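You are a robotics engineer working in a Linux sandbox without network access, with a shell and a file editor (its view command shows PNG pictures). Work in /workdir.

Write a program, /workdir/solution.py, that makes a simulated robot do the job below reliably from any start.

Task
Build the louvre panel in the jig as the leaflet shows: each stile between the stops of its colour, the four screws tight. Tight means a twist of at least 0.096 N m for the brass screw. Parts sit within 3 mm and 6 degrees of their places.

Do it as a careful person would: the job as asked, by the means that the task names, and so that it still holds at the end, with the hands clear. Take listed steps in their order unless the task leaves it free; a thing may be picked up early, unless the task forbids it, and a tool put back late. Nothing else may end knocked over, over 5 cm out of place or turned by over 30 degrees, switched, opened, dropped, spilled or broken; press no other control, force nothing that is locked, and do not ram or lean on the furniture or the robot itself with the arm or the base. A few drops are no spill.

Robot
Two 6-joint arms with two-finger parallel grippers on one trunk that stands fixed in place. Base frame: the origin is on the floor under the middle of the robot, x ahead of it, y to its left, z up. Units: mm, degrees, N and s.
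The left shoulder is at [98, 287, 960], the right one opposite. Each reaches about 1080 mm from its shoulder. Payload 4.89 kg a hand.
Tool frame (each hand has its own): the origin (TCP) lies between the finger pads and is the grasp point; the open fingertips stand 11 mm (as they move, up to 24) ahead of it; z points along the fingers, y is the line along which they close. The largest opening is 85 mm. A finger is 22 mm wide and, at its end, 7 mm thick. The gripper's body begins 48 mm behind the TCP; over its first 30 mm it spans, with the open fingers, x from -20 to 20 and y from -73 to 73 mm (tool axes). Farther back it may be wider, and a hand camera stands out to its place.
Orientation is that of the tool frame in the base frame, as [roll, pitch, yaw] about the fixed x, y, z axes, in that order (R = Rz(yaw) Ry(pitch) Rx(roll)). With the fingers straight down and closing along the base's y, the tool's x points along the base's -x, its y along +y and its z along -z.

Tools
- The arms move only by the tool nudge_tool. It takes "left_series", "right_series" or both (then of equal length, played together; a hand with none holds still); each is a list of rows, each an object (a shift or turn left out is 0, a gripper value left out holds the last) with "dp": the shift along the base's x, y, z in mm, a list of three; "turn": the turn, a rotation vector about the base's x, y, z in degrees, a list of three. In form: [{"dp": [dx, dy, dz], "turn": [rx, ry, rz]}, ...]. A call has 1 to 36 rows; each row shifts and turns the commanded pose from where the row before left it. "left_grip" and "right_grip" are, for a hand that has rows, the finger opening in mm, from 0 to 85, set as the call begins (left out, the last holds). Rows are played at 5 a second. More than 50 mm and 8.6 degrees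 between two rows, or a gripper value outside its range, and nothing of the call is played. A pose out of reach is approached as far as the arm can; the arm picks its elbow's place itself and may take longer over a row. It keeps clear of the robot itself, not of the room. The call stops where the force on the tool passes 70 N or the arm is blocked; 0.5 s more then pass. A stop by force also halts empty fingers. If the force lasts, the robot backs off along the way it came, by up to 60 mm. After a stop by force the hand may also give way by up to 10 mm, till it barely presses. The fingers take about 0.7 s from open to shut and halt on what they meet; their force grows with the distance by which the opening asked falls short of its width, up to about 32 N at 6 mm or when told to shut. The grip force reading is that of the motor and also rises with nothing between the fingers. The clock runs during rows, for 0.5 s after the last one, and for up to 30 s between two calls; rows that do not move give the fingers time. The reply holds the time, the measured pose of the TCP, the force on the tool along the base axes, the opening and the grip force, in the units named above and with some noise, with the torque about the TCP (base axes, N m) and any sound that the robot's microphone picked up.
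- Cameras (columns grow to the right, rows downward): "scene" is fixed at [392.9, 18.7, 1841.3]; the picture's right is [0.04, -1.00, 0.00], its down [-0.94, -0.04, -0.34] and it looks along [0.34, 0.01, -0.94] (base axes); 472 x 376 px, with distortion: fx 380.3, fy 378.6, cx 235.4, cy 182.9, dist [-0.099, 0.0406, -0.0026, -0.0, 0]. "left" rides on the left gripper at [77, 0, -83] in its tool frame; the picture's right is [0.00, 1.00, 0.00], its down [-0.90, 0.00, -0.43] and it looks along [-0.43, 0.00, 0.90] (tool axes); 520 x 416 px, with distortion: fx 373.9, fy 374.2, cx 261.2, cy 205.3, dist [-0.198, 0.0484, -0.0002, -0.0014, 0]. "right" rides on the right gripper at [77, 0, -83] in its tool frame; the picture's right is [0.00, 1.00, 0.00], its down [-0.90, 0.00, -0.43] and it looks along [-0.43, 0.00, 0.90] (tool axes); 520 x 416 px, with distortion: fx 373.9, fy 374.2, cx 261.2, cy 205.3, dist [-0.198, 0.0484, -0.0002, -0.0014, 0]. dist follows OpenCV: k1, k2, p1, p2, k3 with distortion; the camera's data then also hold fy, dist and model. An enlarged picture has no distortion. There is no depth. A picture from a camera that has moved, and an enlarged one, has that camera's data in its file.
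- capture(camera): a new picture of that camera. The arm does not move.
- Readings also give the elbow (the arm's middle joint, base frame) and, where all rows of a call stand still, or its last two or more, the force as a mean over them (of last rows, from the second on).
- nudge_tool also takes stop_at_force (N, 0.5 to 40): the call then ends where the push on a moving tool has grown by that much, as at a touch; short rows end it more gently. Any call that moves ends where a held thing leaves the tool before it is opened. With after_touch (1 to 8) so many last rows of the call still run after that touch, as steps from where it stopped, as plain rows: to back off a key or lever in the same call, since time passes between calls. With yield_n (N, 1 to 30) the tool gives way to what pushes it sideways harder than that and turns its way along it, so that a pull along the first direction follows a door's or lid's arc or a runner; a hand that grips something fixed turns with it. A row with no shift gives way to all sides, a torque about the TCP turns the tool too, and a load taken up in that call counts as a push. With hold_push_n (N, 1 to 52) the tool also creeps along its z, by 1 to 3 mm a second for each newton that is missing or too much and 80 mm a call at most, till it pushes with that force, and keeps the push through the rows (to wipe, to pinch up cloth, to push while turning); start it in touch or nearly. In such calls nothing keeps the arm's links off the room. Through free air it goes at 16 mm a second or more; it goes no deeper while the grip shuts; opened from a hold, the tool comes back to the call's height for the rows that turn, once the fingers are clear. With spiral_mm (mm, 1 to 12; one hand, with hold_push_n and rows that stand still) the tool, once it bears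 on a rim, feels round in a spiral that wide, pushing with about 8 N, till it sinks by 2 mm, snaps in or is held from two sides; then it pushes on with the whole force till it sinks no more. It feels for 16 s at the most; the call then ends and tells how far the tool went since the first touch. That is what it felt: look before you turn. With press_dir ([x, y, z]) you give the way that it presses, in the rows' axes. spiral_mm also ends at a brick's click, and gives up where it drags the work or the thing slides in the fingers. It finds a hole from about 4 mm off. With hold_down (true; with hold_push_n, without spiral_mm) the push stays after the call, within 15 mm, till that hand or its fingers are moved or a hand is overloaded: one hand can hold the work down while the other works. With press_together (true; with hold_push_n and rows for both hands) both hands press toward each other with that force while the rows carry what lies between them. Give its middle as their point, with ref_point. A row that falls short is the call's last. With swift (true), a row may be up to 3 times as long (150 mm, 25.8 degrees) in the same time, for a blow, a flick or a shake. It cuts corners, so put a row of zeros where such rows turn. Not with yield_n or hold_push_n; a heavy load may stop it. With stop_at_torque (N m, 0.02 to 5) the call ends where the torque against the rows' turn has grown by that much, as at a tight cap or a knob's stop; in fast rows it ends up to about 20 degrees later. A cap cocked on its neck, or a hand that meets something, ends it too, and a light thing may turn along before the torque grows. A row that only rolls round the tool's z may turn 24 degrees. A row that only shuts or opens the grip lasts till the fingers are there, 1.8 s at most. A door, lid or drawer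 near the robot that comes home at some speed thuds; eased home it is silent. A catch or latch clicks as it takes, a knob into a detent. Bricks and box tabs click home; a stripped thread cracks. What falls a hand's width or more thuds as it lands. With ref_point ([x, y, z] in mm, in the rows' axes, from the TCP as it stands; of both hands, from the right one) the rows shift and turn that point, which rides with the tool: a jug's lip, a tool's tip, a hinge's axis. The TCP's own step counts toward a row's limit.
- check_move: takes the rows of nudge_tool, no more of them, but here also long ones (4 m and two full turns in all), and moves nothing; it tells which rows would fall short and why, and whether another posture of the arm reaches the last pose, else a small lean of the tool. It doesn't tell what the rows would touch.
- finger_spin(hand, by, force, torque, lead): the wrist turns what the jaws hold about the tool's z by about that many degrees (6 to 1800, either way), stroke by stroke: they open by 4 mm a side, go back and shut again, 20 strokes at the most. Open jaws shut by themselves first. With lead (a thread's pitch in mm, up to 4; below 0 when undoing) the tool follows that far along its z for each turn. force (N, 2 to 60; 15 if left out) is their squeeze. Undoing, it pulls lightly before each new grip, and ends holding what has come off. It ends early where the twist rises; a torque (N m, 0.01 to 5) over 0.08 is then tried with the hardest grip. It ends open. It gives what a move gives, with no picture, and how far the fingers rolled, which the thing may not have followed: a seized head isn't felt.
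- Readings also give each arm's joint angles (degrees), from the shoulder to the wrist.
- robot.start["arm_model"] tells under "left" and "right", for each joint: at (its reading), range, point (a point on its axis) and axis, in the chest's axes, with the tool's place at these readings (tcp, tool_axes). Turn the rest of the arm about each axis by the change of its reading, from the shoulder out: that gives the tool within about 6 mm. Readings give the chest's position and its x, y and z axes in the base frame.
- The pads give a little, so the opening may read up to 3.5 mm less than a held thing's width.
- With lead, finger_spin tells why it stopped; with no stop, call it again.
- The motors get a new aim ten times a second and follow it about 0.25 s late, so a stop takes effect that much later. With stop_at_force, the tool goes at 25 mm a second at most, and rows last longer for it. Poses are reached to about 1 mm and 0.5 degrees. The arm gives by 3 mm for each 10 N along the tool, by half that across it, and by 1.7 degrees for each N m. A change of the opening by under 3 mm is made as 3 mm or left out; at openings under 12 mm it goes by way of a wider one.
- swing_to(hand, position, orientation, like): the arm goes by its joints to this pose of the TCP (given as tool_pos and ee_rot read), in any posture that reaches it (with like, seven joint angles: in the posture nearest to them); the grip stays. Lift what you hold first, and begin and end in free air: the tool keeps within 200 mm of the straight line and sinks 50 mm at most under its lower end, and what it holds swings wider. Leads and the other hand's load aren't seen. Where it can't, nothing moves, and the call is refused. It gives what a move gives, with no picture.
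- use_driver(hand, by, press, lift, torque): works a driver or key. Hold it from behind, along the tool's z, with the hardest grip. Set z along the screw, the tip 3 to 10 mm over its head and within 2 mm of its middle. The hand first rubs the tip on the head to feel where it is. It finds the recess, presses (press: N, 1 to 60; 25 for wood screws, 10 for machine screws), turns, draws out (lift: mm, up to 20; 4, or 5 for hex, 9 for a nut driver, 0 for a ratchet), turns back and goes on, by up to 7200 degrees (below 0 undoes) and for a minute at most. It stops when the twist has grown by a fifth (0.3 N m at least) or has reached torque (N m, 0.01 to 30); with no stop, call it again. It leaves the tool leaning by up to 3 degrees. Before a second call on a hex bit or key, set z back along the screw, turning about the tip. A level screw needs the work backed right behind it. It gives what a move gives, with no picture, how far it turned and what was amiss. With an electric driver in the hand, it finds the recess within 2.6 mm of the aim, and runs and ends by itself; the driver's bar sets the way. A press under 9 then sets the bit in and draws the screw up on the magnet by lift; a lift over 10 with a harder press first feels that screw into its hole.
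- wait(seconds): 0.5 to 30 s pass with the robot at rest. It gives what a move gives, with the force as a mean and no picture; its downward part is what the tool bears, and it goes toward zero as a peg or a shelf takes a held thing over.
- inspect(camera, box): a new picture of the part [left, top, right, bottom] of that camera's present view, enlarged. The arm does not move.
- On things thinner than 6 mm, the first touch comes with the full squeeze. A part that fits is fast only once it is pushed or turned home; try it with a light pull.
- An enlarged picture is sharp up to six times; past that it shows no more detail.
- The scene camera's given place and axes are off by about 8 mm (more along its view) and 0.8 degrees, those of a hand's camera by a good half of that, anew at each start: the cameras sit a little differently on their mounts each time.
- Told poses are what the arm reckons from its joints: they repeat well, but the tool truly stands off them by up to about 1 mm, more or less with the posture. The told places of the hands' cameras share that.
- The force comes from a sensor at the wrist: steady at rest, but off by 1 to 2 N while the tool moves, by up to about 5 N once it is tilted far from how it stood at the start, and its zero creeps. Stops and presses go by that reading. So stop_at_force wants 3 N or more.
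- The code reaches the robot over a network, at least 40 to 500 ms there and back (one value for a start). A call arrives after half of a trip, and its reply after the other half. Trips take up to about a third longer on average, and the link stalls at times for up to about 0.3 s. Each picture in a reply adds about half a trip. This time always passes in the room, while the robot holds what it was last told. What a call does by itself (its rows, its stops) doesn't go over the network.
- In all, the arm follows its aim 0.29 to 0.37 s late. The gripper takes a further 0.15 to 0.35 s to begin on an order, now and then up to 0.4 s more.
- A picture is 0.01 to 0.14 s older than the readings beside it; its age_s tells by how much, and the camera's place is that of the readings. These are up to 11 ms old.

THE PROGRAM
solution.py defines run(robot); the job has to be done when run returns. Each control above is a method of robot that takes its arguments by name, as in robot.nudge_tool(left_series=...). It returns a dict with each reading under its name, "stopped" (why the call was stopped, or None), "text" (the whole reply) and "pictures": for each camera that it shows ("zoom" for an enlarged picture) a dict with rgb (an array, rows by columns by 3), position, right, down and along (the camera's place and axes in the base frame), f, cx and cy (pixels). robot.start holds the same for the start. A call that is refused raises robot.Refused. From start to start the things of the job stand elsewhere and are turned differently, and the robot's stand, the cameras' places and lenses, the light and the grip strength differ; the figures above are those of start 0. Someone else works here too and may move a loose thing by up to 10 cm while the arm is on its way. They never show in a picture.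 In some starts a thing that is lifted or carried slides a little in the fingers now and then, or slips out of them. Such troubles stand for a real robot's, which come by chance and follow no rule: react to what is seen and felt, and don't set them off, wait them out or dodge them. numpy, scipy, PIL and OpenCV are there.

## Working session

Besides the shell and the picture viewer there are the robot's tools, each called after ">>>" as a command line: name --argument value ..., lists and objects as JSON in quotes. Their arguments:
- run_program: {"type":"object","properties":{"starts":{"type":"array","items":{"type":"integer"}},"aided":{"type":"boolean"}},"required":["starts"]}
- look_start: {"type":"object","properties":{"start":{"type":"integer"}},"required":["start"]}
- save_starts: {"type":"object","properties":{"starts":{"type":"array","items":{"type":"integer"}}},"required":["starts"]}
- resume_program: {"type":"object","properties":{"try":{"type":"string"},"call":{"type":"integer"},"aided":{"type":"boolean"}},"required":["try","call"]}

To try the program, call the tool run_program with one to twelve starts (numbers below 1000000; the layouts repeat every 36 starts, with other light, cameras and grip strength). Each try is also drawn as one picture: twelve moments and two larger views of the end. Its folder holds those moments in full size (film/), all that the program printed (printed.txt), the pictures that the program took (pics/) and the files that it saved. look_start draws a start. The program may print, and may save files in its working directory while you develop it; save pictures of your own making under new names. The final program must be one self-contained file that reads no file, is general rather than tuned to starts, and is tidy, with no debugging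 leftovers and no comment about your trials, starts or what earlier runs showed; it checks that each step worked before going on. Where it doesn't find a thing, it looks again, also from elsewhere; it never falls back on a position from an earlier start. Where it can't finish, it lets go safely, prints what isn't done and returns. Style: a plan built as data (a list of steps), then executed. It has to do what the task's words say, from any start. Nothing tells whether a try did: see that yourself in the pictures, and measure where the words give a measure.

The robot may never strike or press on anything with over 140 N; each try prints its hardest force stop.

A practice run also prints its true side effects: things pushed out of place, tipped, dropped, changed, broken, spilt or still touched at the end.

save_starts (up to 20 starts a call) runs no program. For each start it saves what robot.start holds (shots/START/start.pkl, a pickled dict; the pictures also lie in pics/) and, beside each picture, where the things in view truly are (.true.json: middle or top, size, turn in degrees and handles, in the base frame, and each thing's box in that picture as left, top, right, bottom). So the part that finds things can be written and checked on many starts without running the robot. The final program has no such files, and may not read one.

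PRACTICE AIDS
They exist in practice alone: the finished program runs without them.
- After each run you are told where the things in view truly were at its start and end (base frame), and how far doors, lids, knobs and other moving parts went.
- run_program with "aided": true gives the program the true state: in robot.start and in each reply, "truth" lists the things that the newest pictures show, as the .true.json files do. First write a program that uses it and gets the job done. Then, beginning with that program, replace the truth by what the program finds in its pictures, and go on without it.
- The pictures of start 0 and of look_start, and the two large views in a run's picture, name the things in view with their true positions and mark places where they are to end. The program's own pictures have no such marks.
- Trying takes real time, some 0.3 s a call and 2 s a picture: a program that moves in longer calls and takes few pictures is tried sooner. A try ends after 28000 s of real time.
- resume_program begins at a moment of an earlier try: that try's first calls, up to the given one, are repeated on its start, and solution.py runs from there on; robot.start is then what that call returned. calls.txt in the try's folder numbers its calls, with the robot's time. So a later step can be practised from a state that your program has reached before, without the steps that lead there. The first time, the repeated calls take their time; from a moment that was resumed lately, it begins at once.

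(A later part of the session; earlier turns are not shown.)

```bash
cd /workdir; cat mk.sh r.sh x.sh z.sh ed.py
```

```text
#!/bin/sh
# usage: mk.sh [dev files]; with no argument builds the final program (lines ending in "# dev" dropped)
cd /workdir
if [ $# -eq 0 ]; then cat src/*.py | grep -v '# dev$' > solution.py; else cat src/*.py devlib.py "$@" > solution.py; fi
python3 -c "import ast;ast.parse(open('/workdir/solution.py').read())"
#!/bin/sh
# r.sh RUN STEP [extra python]: dev build that resumes RUN before plan step STEP; prints the call number. r.sh - : full dev build
cd /workdir
if [ "$1" = "-" ]; then echo "$2" > /tmp/t.py; else
f=$(ls /workdir/runs/$1*/ck_$(printf %02d $2).pkl | tail -1)
printf "RESUME=('$f',$2)\n$3\n" > /tmp/t.py
python3 -c "import pickle;print('$f',pickle.load(open('$f','rb'))['calls'])"; fi
./mk.sh /tmp/t.py
#!/bin/sh
# runs python from stdin with the dev helpers
cd /workdir; (echo "from dev import *"; cat) > /workdir/_x.py; python3 _x.py
#!/bin/sh
# python from stdin with sv2.py (replay/check/world/pmap over the survey runs)
cd /workdir; (echo "exec(open('/workdir/sv2.py').read())"; cat) > /workdir/_z.py; OMP_NUM_THREADS=1 OPENBLAS_NUM_THREADS=1 python3 _z.py
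def sub(f,a,b,n=1):
    import glob
    f=glob.glob('/workdir/src/%s*'%f)[0]
    s=open(f).read();assert s.count(a)>=1,(f,a);open(f,'w').write(s.replace(a,b) if n==0 else s.replace(a,b,n))
def cut(f,a,b,new):
    "replace from a up to (not including) b"
    import glob
    f=glob.glob('/workdir/src/%s*'%f)[0]
    s=open(f).read();i=s.index(a);j=s.index(b,i) if b else len(s);open(f,'w').write(s[:i]+new+s[j:])
```

```bash
cd /workdir; cat src/00* src/10* src/20* src/30*
```

```text
"""Builds the louvre panel in its jig: stiles, rails, slats, cover beads, then the four screws."""
import contextlib
import functools
import itertools

import cv2
import numpy as np
from scipy.ndimage import gaussian_filter1d
from scipy.optimize import least_squares, linear_sum_assignment
from scipy.spatial.transform import Rotation

BENCH = 740.0  # height of the bench top
PLATE = BENCH + 12  # height of the jig's plate
BIT = 220.0  # from the electric driver's top to its tip
HOLDER = 43.0  # from the middle of the tool block to either driver
HOLE_X, HOLE_Y = 70.0, -5.0  # where a stile or a bead has its screw holes


# ---------------------------------------------------------------- geometry
# A pose is a 4 x 4 matrix. Lengths are in mm, angles in degrees.

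def shift(x=0.0, y=0.0, z=0.0):
    T = np.eye(4)
    T[:3, 3] = x, y, z
    return T


def turn(x=0.0, y=0.0, z=0.0):
    """The pose that turns by the rotation vector (x, y, z)."""
    T = np.eye(4)
    T[:3, :3] = cv2.Rodrigues(np.radians([x, y, z], dtype=float))[0]
    return T


def nudged(T, d):
    """T, shifted by d[:3] and turned by d[3:] in its own axes."""
    return T @ shift(*d[:3]) @ turn(*d[3:])


def inverse(T):
    out = np.eye(4)
    out[:3, :3] = T[:3, :3].T
    out[:3, 3] = -T[:3, :3].T @ T[:3, 3]
    return out


def apply(T, points):
    return np.asarray(points, float) @ T[:3, :3].T + T[:3, 3]


def difference(A, B):
    """The shift and the turn, both in the base's axes, that take pose A to pose B."""
    return B[:3, 3] - A[:3, 3], Rotation.from_matrix(B[:3, :3] @ A[:3, :3].T).as_rotvec(degrees=True)


def distance(A, B):
    """How far apart two poses are, as (mm, degrees)."""
    return tuple(np.linalg.norm(part) for part in difference(A, B))


def moved(T, dp=(0, 0, 0), dr=(0, 0, 0)):
    """T, shifted by dp and turned on the spot by dr, in the base's axes."""
    out = turn(*dr) @ T
    out[:3, 3] = T[:3, 3] + dp
    return out


def above(T, height):
    return shift(z=height) @ T


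def between(A, B, step, angle):
    """Evenly spaced poses from A (left out) to B."""
    dp, dr = difference(A, B)
    n = int(max(1, np.ceil(np.linalg.norm(dp) / step), np.ceil(np.linalg.norm(dr) / angle)))
    return [moved(A, dp * k / n, dr * k / n) for k in range(1, n + 1)]


def flat(x, y, z, yaw):
    return shift(x, y, z) @ turn(z=yaw)


def yaw_of(T):
    return np.degrees(np.arctan2(T[1, 0], T[0, 0]))


def tilt_of(T):
    return np.degrees(np.arccos(np.clip(T[2, 2], -1, 1)))


def unit(v):
    return np.asarray(v, float) / np.linalg.norm(v)


def upright(T):
    """The turn about a bar's length that brings the face that is now uppermost to its top."""
    return max((turn(x=roll) for roll in (0, 90, 180, 270)), key=lambda R: (T @ R)[2, 2])


def spread_out(poses, points):
    """The same points, as each of these poses places them."""
    return np.einsum("nij,mj->nmi", poses[:, :3, :3], points) + poses[:, None, :3, 3]


FINGERS_DOWN = turn(y=180)
HALF_TURNS = [np.eye(4), turn(z=180), turn(x=180), turn(y=180)]


# ---------------------------------------------------------------- shapes
# Each long part has its length along its own x, and its middle at its origin.

class Shape:
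    """Edges to look for in pictures, and boxes that hide things and that the arms must miss."""

    def __init__(self, edges, boxes, piece=9.0):
        self.edges = np.array(edges, float).reshape(-1, 2, 3)
        boxes = np.array(boxes, float).reshape(-1, 3, 2)
        self.low, self.high = boxes.min(2), boxes.max(2)
        self.size = self.high.max(0, initial=0) - self.low.min(0, initial=0)
        mids, halves = [], []
        for a, b in self.edges:
            length = np.linalg.norm(b - a)
            trim = min(1.5, 0.2 * length) / length
            n = max(1, round(length / piece))
            for k in range(n):
                mids.append(a + (b - a) * (trim + (1 - 2 * trim) * (k + 0.5) / n))
                halves.append((b - a) * (1 - 2 * trim) * 0.5 / n)
        self.mids, self.halves = np.reshape(mids, (-1, 3)), np.reshape(halves, (-1, 3))

    def pieces(self, eye):
        """The middles and half lengths of the edge pieces that an eye at this point sees."""
        seen = self.meets(eye, self.mids, -0.15) == 1
        return self.mids[seen], self.halves[seen]

    def meets(self, eye, points, swell=0.0):
        """At what share of the way from the eye to each point the boxes, swollen by so many mm, are met; else 1."""
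        way = points - eye
        way = np.where(np.abs(way) < 1e-6, 1e-6, way)[:, None]
        a, b = (self.low - swell - eye) / way, (self.high + swell - eye) / way
        enter, leave = np.minimum(a, b).max(2), np.maximum(a, b).min(2)
        return np.where((enter < leave) & (leave > 0), enter, 1.0).min(1, initial=1.0)

    def skin(self):
        """Points along the boxes' long edges, to stand for the shape while it is carried."""
        points = []
        for low, high in zip(self.low, self.high):
            counts = np.where(high - low == (high - low).max(), (high - low) // 12 + 2, 2).astype(int)
            points += itertools.product(*map(np.linspace, low, high, counts))
        return np.array(points)


class Turned(Shape):
    """A round thing along z, given by the (radius, z) corners of its profile. Its edges are its outline."""

    def __init__(self, profile, piece):
        self.profile, self.piece = np.array(profile, float), piece
        spans = [(max(a[0], b[0]), a[1], b[1]) for a, b in zip(profile, profile[1:]) if b[1] - a[1] > 0.1]
        super().__init__([], [[(-r, r), (-r, r), (low, high)] for r, low, high in spans])

    def pieces(self, eye):
        edges, (radii, zs) = [], self.profile.T
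        for r, z in self.profile:
            edges += circle(0, 0, z, r, max(12, round(6.3 * r / self.piece)))
        for (r, low), (s, high) in zip(self.profile, self.profile[1:]):
            touch = (r + (s - r) / (high - low) * (eye[2] - low)) / max(np.hypot(*eye[:2]), 1e-6)
            for a in np.arctan2(eye[1], eye[0]) + np.array([-1, 1]) * np.arccos(np.clip(touch, -1, 1)):
                edges += [((r * np.cos(a), r * np.sin(a), low), (s * np.cos(a), s * np.sin(a), high))] * int(abs(touch) < 1)
        cut = Shape(edges, [], self.piece)
        ways = (cut.mids - eye) / np.linalg.norm(cut.mids - eye, axis=1, keepdims=True)
        spots = cut.mids[:, None] + ways[:, None] * np.linspace(-1, 1, 161)[:, None] * np.ptp(zs)
        depth = np.interp(spots[..., 2], zs, radii, 0, 0) - np.hypot(spots[..., 0], spots[..., 1])
        depth = np.minimum(depth, np.minimum(spots[..., 2] - zs[0], zs[-1] - spots[..., 2]))
        outer = depth.max(1) < 0.1
        return cut.mids[outer], cut.halves[outer]


class Rounded(Shape):
    """A shape whose first box has rounded edges. These show only where they form its outline."""
    RADIUS = 6.0

    def pieces(self, eye):
        edges, core = [], np.array([self.low[0] + self.RADIUS, self.high[0] - self.RADIUS])
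        for axis, ends in itertools.product(range(3), itertools.product((0, 1), repeat=2)):
            across = np.delete(np.arange(3), axis)
            way = eye[across] - core[ends, across]
            for a in np.arctan2(*way[::-1]) + np.array([-1, 1]) * np.arccos(min(self.RADIUS / np.hypot(*way), 1)):
                normal, edge = np.array([np.cos(a), np.sin(a)]), core.copy()
                edge[:, across] = core[ends, across] + self.RADIUS * normal
                edges += [edge] * all((normal > 0) == ends)
        outline, (mids, halves) = Shape(edges, [], 6.0), super().pieces(eye)
        return np.vstack([mids, outline.mids]), np.vstack([halves, outline.halves])


def loop(points):
    return [(points[k - 1], points[k]) for k in range(len(points))]


def rectangle(xs, ys, z):
    return loop([(xs[0], ys[0], z), (xs[1], ys[0], z), (xs[1], ys[1], z), (xs[0], ys[1], z)])


def circle(x, y, z, radius, sides=8):
    angles = (np.arange(sides) + 0.5) * 2 * np.pi / sides
    r = radius * (1 + 0.5 * (np.pi / sides) ** 2 * 0.85)
    return loop([(x + r * np.cos(a), y + r * np.sin(a), z) for a in angles])


def box_edges(xs, ys, zs):
    uprights = [((x, y, zs[0]), (x, y, zs[1])) for x in xs for y in ys]
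    return rectangle(xs, ys, zs[0]) + rectangle(xs, ys, zs[1]) + uprights


def around(*sizes):
    return [(-s / 2, s / 2) for s in sizes]


def stile_shape(side):
    """The teeth face +y. The grooves run down toward -x if side is 1, toward +x if it is -1."""
    edges = rectangle((-135, 135), (-15, 15), -18)
    edges += [((-135, -15, 18), (135, -15, 18))]
    for s in (-1, 1):
        edges += [((135 * s, -15, 18), (135 * s, 15, 18))]
        edges += [((135 * s, y, -18), (135 * s, y, 18)) for y in (-15, 15)]
        edges += rectangle((105 * s, 133 * s), (-14, 3), 18) + circle(HOLE_X * s, HOLE_Y, 18, 2.65)
        edges += [((x * s, 5, 16.7), (x * s, 15, 16.7)) for x in (113.8, 126.2)]
        edges += [((x * s, 15, -14), (x * s, 15, 16.7)) for x in (113.8, 126.2)]
        edges += [((113.8 * s, 5, 18), (126.2 * s, 5, 18))]
    mouths = np.arange(-64, 97, 32.0)
    for x in mouths:
        edges += [(((x - 6.5) * side, 5, 17), ((x - 6.5) * side, 15, 17)),
                  (((x - 6) * side, 5, 18), ((x + 2) * side, 5, 18)),
                  (((x - 7) * side, 15, 17), ((x - 30) * side, 15, -6))]
    for a, b in zip([-112.5, *(mouths + 6)], [*(mouths - 7.5), 112.5]):
        edges += [((a * side, 15, 18), (b * side, 15, 18))]
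    return Shape(edges, [around(270, 30, 36)])


def rail_shape():
    body = around(149, 30, 36)
    edges = [((-74.5, y, z), (74.5, y, z)) for y in (-15, 15) for z in (-18, 18)]
    boxes = [body]
    for s in (-1, 1):
        x, end = 74.5 * s, 84.5 * s
        boxes.append([(x, end), (-5.8, 5.8), (-14, 18)])
        edges += loop([(end, -5.8, -14), (end, 5.8, -14), (end, 5.8, 18), (end, -5.8, 18)])
        edges += [((x, -15, -18), (x, 15, -18))]
        for t in (-1, 1):
            edges += [((x, 5.8 * t, 18), (x, 15 * t, 18)), ((x, 15 * t, -18), (x, 15 * t, 18))]
            edges += [((x, 5.8 * t, z), (end, 5.8 * t, z)) for z in (-14, 18)]
    return Shape(edges, boxes)


def bead_shape():
    body = around(270, 30, 8)
    edges = box_edges(*body)[:8] + circle(-HOLE_X, HOLE_Y, 4, 3) + circle(HOLE_X, HOLE_Y, 4, 3)
    return Shape(edges, [body])


def slat_shape():
    """Standing on edge, with its thickness along y."""
    body = around(169, 6.8, 37.4)
    return Shape(box_edges(*body), [body], piece=7.0)


def jig_shape():
    """The origin is the middle of the plate's top; the red stops are on the -x side."""
    plate = [(-124.4, 124.4), (-164.3, 164.3), (-12, 0)]
    edges, boxes = rectangle(plate[0], plate[1], 0), [plate]
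    for s, t in itertools.product((-1, 1), repeat=2):
        xs, (inner, bevel, outer) = (78 * s, 118.7 * s), (136.7 * t, 140.6 * t, 152.6 * t)
        edges += [((xs[0], y, z), (xs[1], y, z))
                  for y, z in ((outer, 42), (bevel, 42), (inner, 40.5), (inner, 0), (outer, 0))]
        for x in xs:
            edges += [((x, bevel, 42), (x, outer, 42)), ((x, inner, 0), (x, outer, 0)),
                      ((x, inner, 0), (x, inner, 40.5)), ((x, outer, 0), (x, outer, 42))]
        block = [(105.5 * s, 118.5 * s), (100.2 * t, 129.3 * t), (0, 41)]
        edges += rectangle(block[0], block[1], 41)
        boxes += [[xs, (inner, outer), (0, 42)], block]
    return Shape(edges, boxes)


def comb_shape():
    """The origin is on the bench; the slats stand across it, 32 mm apart."""
    racks = [[(-100, 100), (47.4 * s, 62.6 * s), (0, 22)] for s in (-1, 1)]
    return Shape([edge for rack in racks for edge in rectangle(*rack[:2], 22)], [[(-100, 100), (-65, 65), (0, 8)], *racks])


def block(xs, ys, zs):
    return Shape([], [[xs, ys, zs]])


def plain_block(length, width, height):
    body = [*around(length, width), (0, height)]
    return Shape(box_edges(*body), [body])


def driver_shape():
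    """The electric driver, upright, with the middle of the cross on its top at the origin."""
    edges = []
    for s in (-1, 1):
        edges += loop([(21 * s, -13, -94), (21 * s, 13, -94), (21 * s, 13, -30), (21 * s, -13, -30)])
        for swap in (slice(None), slice(None, None, -1)):
            strokes = [((1.1 * s, t * 1.1), (1.1 * s, t * 5)) for t in (-1, 1)] + [((5 * s, -1.1), (5 * s, 1.1))]
            edges += [((*a[swap], 0), (*b[swap], 0)) for a, b in strokes]
    boxes = [[(-21, 21), (-21, 21), (-108, 0)], [(-13, 13), (-34, 34), (-146, -108)], [(-3, 3), (-3, 3), (-BIT, -146)]]
    return Rounded(edges, boxes, piece=6.0)


def fingertip(gap):
    """How far the fingertips stand ahead of the TCP at this opening."""
    return np.sqrt(57.15 ** 2 - (gap / 2 - 6.1) ** 2) - 32.75


def gripper_shape(gap):
    """The pads' outline and the boxes of fingers and links, in the tool frame."""
    tip, half = fingertip(gap), gap / 2
    edges, boxes = [], []
    for s in (-1, 1):
        inner, outer = (half + 0.15) * s, (half + 6.7) * s
        edges += [((-11, inner, tip - 34), (-11, inner, tip - 5)), ((11, outer, tip - 12), (11, outer, tip - 4)),
                  ((10, inner, tip - 3.3), (10, outer, tip - 3.3))]
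        boxes += [[(-10.9, 10.9), (inner, outer), (tip - 38, tip - 4.5)],
                  [(-7, 7), (inner, outer), (tip - 38, tip)],
                  [(-7, 7), (inner, (half + 14) * s), (tip - 45, tip - 9)],
                  [(-20, 20), ((half + 1) * s, (half + 17) * s), (tip - 70, tip - 36)],
                  [(-15, 15), (inner, (half + 38) * s), (tip - 70, tip - 38)]]
    return Shape(edges, boxes, piece=4.0)


STILE = {"red": stile_shape(1), "blue": stile_shape(-1)}
RAIL, BEAD, SLAT, JIG = rail_shape(), bead_shape(), slat_shape(), jig_shape()
COMB, DRIVER, SCREW_BLOCK, TOOL_BLOCK = comb_shape(), driver_shape(), plain_block(190, 32, 15), plain_block(190, 70, 70)
SCREW = Turned([(1.8, -12), (2.4, -11), (2.4, 8.1), (4.65, 8.15), (4.65, 10.7), (3.7, 12)], 2.5)
TIP = Turned([(0.8, 0), (2.85, 6.2), (2.9, 22), (3.2, 22.3), (3.2, 60)], 4.0)  # the driver's bit
HOLE = Shape(circle(0, 0, 0, 3, 12), [[*around(6, 6), (-1, -0.5)]])  # in a bead


# ---------------------------------------------------------------- fitting shapes to pictures

def told_pose(picture):
    """The camera's pose as the robot reckons it: x right, y down, z along the view."""
    u, _, v = np.linalg.svd(np.array([picture["right"], picture["down"], picture["along"]], float).T)
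    T = shift(*picture["position"])
    T[:3, :3] = u @ v
    return T


LENS = shift(76.9, 0, -82.1) @ turn(y=-25.48) @ turn(z=90)  # a hand's camera in the tool frame, as built


def hidden(eye, points, things, swell):
    """Which points lie behind the boxes of these (shape, pose) pairs, swollen by so many mm."""
    out = np.zeros(len(points), bool)
    for shape, T in things:
        back = inverse(T)
        out |= shape.meets(apply(back, eye), apply(back, points), swell) < 1
    return out


class View:
    """A picture from a hand's camera. The fingers and what they hold are blinds in it."""

    def __init__(self, picture, hand):
        self.rgb = np.minimum(np.asarray(picture["rgb"], np.float32) * np.float32(hand.tint), 255)
        self.told = told_pose(picture)
        self.pose, self.tool = self.told @ hand.mount, self.told @ inverse(LENS)
        self.tool[:3, 3] = hand.pose[:3, 3]
        self.blinds = [(gripper_shape(hand.gap), self.tool)]
        if hand.load:
            self.blinds.append((hand.load[0], self.tool @ hand.load[1]))
        self.focal = np.array([picture["f"], picture.get("fy", picture["f"])], float)
        self.centre = np.array([picture["cx"], picture["cy"]], float)
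        self.dist = np.array(picture.get("dist", np.zeros(5)), float)
        self.size = np.array(self.rgb.shape[1::-1])
        self.smooth = cv2.GaussianBlur(self.rgb, (0, 0), 0.7)

    def pixels(self, local):
        """Where points in the camera's frame fall in the picture."""
        depth = np.maximum(local[..., 2], 1.0)
        x, y = local[..., 0] / depth, local[..., 1] / depth
        k1, k2, p1, p2, k3 = self.dist
        r = np.minimum(x * x + y * y, 4.0)
        bent = [x * k + 2 * p1 * x * y + p2 * (r + 2 * x * x), y * k + p1 * (r + 2 * y * y) + 2 * p2 * x * y]
        return np.stack(bent, -1) * self.focal + self.centre

    def project(self, points):
        return self.pixels(apply(inverse(self.pose), points))

    def inside(self, pixels, margin=2):
        return np.all((pixels >= margin) & (pixels <= self.size - 1 - margin), -1)

    def sample(self, pixels, image=None):
        pixels = np.asarray(pixels, np.float32)
        image = self.smooth if image is None else image
        return cv2.remap(image, pixels[..., 0], pixels[..., 1], cv2.INTER_LINEAR, borderMode=cv2.BORDER_REPLICATE)

    def free(self, others=()):
        """An image that is 0 where the fingers or these other things cover the picture, else 1."""
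        mask = np.ones(self.rgb.shape[:2], np.float32)
        for shape, T in [*self.blinds, *others]:
            for low, high in zip(shape.low - 2, shape.high + 2):
                steps = [np.linspace(a, b, 7) for a, b in zip(low, high)]
                local = apply(inverse(self.pose) @ T, list(itertools.product(*steps)))
                local = local[local[:, 2] > 0.3 * np.hypot(local[:, 0], local[:, 1])]
                if len(local):
                    cv2.fillConvexPoly(mask, cv2.convexHull(self.pixels(local).astype(np.int32)), 0.0)
        return mask

    def sees(self, points, others=(), own=None):
        points = np.atleast_2d(points)
        blinds = [blind for blind in self.blinds if blind[0] is not own]
        eye = self.pose[:3, 3]
        return self.inside(self.project(points)) & ~hidden(eye, points, blinds, 1.5) & ~hidden(eye, points, others, 0.3)


class Trace:
    """The visible edge pieces of a shape in a view, and how the picture changes across each."""
    STEP = 0.5

    def __init__(self, view, shape, T, others, reach):
        self.view = view
        points, halves = shape.pieces(apply(inverse(T), view.pose[:3, 3]))
        mids, halves = apply(T, points), halves @ T[:3, :3].T
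        keep = view.sees(mids - halves, others, shape) & view.sees(mids + halves, others, shape)
        along = view.project(mids + halves) - view.project(mids - halves)
        length = np.linalg.norm(along, axis=1)
        keep &= length > 1.0
        self.points = points[keep]
        self.pixels, along = view.project(mids[keep]), along[keep]
        self.normals = along[:, ::-1] * [-1, 1] / length[keep, None]
        self.worth = np.sqrt(np.minimum(length[keep] / 10, 1.0))
        self.offsets = np.arange(-reach - 3, reach + 3.1, self.STEP)
        self.change = self.score = np.zeros((0, len(self.offsets)))
        if keep.any():
            self.read_profiles(along)

    def read_profiles(self, along):
        spots = (self.pixels[:, None, None] + along[:, None, None] * np.linspace(-0.45, 0.45, 7)[:, None, None]
                 + self.normals[:, None, None] * self.offsets[:, None])
        colours = self.view.sample(spots.reshape(-1, len(self.offsets), 2))
        colours = colours.reshape(len(self.pixels), 7, -1, 3).mean(1)
        self.change = np.linalg.norm(gaussian_filter1d(colours, 1.0, axis=1, order=1), axis=2) / self.STEP
        floor = 2.0 + 0.02 * colours.mean(2)
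        ridge = self.change - gaussian_filter1d(self.change, 5.0, axis=1)
        self.score = np.clip(2.2 * ridge / (self.change + floor), 0, 1)

    def predict(self, T, camera=None):
        """How far, across its edge and in pixels, each piece would lie from where it was traced."""
        local = apply(inverse(self.view.pose if camera is None else camera) @ T, self.points)
        return np.sum((self.view.pixels(local) - self.pixels) * self.normals, 1)

    def match(self, expected, width):
        """The edge nearest to each expected offset: its offset, and how much it counts."""
        c = self.change
        peaks = np.zeros_like(c)
        peaks[:, 1:-1] = (c[:, 1:-1] >= c[:, :-2]) & (c[:, 1:-1] > c[:, 2:])
        merit = peaks * self.score * np.exp(-0.5 * ((self.offsets - expected[:, None]) / width) ** 2)
        rows, k = np.arange(len(c)), np.clip(merit.argmax(1), 1, c.shape[1] - 2)
        a, b, d = c[rows, k - 1], c[rows, k], c[rows, k + 1]
        fraction = np.clip(0.5 * (a - d) / np.minimum(a - 2 * b + d, -1e-6), -0.5, 0.5)
        strength = np.where(merit[rows, k] > 0.02, np.minimum(self.score[rows, k] / 0.5, 1.0), 0.0)
        return self.offsets[k] + fraction * self.STEP, strength * self.worth


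def slopes(predict, size):
    """The Jacobian of predict at zero."""
    base = predict(np.zeros(size))
    return np.stack([(predict(d) - base) / 0.05 for d in np.eye(size) * 0.05], 1)


def best_on_grid(traces, jacobians, slack):
    """The change within the slack that lays most edge pieces on edges. Tries the three loosest ways."""
    spread = np.array([np.percentile(np.abs(column), 90) for column in np.vstack(jacobians).T]) * slack
    ways = np.argsort(-spread)[:3]
    counts = np.clip(np.ceil(spread[ways] / 1.5), 1, 14).astype(int)
    blur = max(0.8, 0.55 * (spread[ways] / counts).max())
    grid = np.zeros((np.prod(2 * counts + 1), 6), np.float32)
    grid[:, ways] = list(itertools.product(*[np.linspace(-1, 1, 2 * n + 1) for n in counts]))
    total = -0.002 * sum(len(t.points) for t in traces) * np.sum(grid ** 2, 1)
    grid *= slack
    for trace, J in zip(traces, jacobians):
        table = gaussian_filter1d(trace.score, blur / trace.STEP, axis=1) * trace.worth[:, None]
        index = (grid @ J.T.astype(np.float32) - trace.offsets[0]) / trace.STEP + 0.5
        index = np.clip(index, 0, table.shape[1] - 1).astype(np.int32)
        total += table[np.arange(len(table)), index].sum(1)
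    return grid[total.argmax()].astype(float)


class Fit:
    """A shape's pose as fitted to views, starting from a guess.

    slack says how far off the guess may be along and about the shape's own axes. support is the share
    of its edges that were found, for the loose direction that has least; score is the edges found less those
    missed; spread is the remaining doubt."""

    def __init__(self, shape, guess, views, slack, others=()):
        self.pose, self.share, self.support, self.score = guess, 0.0, 0.0, -np.inf
        slack = np.maximum(np.asarray(slack, float), 1e-3)
        self.spread = slack
        lever = np.abs([shape.low, shape.high]).max()
        play = np.linalg.norm(slack[:3]) + np.radians(slack[3:].max()) * lever
        taken = np.zeros(6)
        for stage, widths in enumerate([(2.5, 2.0, 1.5), (1.5, 1.2, 1.0), (1.0, 1.0)]):
            traces = []
            for view in views:
                scale = view.focal[0] / np.linalg.norm(self.pose[:3, 3] - view.pose[:3, 3])
                reach = np.ceil(np.clip(play * scale, 4, 60)) if stage == 0 else 4
                traces.append(Trace(view, shape, self.pose, others, reach))
            traces = [t for t in traces if len(t.points)]
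            if sum(len(t.points) for t in traces) < 6:
                return
            jacobians = [slopes(lambda d, t=t: t.predict(nudged(self.pose, d)), 6) for t in traces]
            J = np.vstack(jacobians)
            d = best_on_grid(traces, jacobians, slack) if stage == 0 else np.zeros(6)
            for width in widths:
                matches = [t.match(j @ d, width) for t, j in zip(traces, jacobians)]
                found, strength = (np.concatenate(part) for part in zip(*matches))
                for _ in range(3):
                    weights = strength / (1 + ((found - J @ d) / (0.6 * width)) ** 2) ** 2
                    normal = J.T @ (J * weights[:, None]) + np.diag(slack ** -2)
                    d = np.linalg.solve(normal, J.T @ (weights * found) - taken / slack ** 2)
            self.pose, taken = nudged(self.pose, d), taken + d
        worth = np.concatenate([t.worth for t in traces])
        hits = strength * (np.abs(found - J @ d) < 1.2)
        telling = J ** 2 * slack ** 2
        loose = worth @ telling > 4.0
        self.share, self.score = hits.sum() / worth.sum(), 2 * hits.sum() - worth.sum()
        self.support = min([self.share, *((hits @ telling)[loose] / (worth @ telling)[loose])])
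        self.spread = np.sqrt(np.diag(np.linalg.inv(normal)))


def calibrate(views, jig):
    """A camera's mount and the jig's pose, from views of the jig and of the fingers in front of it."""
    slack = np.array([6, 6, 12, 0.8, 0.8, 0.8, 20, 20, 0.1, 0.03, 0.03, 3])
    corners = list(itertools.product((-100, 100), (-140, 140), (20,)))
    seen = [inverse(v.pose) @ Fit(JIG, jig, [v], (14, 14, 4, 0.7, 0.7, 1.0)).pose for v in views]

    def misfit(x):
        gaps = [apply(nudged(v.told, x[:6]) @ T, corners) - apply(nudged(jig, x[6:]), corners)
                for v, T in zip(views, seen)]
        return np.r_[np.ravel(gaps), x / slack]

    x = least_squares(misfit, np.zeros(12), loss="soft_l1").x
    for width in (3.0, 2.0, 1.2, 1.2):
        rows = []
        for view in views:
            view.pose, T = nudged(view.told, x[:6]), nudged(jig, x[6:])
            for shape, pose, share in ((JIG, T, 1.0), (*view.blinds[0], 0.0)):
                trace = Trace(view, shape, pose, (), 7)
                J = slopes(lambda d: trace.predict(nudged(pose, d[6:] * share), nudged(view.pose, d[:6])), 12)
                rows.append((J, *trace.match(np.zeros(len(J)), width)))
        J, found, strength = (np.concatenate(part) for part in zip(*rows))
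        d = np.zeros(12)
        for _ in range(4):
            weights = 4 * strength / (1 + ((found - J @ d) / (0.6 * width)) ** 2) ** 2
            d = np.linalg.solve(J.T @ (J * weights[:, None]) + np.diag(slack ** -2), J.T @ (weights * found) - x / slack ** 2)
        x = x + d
    T = nudged(jig, x[6:])
    quality = np.mean((np.abs(found - J @ d) < 1) & (strength > 0))
    return nudged(np.eye(4), x[:6]), flat(*T[:2, 3], PLATE, yaw_of(T)), quality
```

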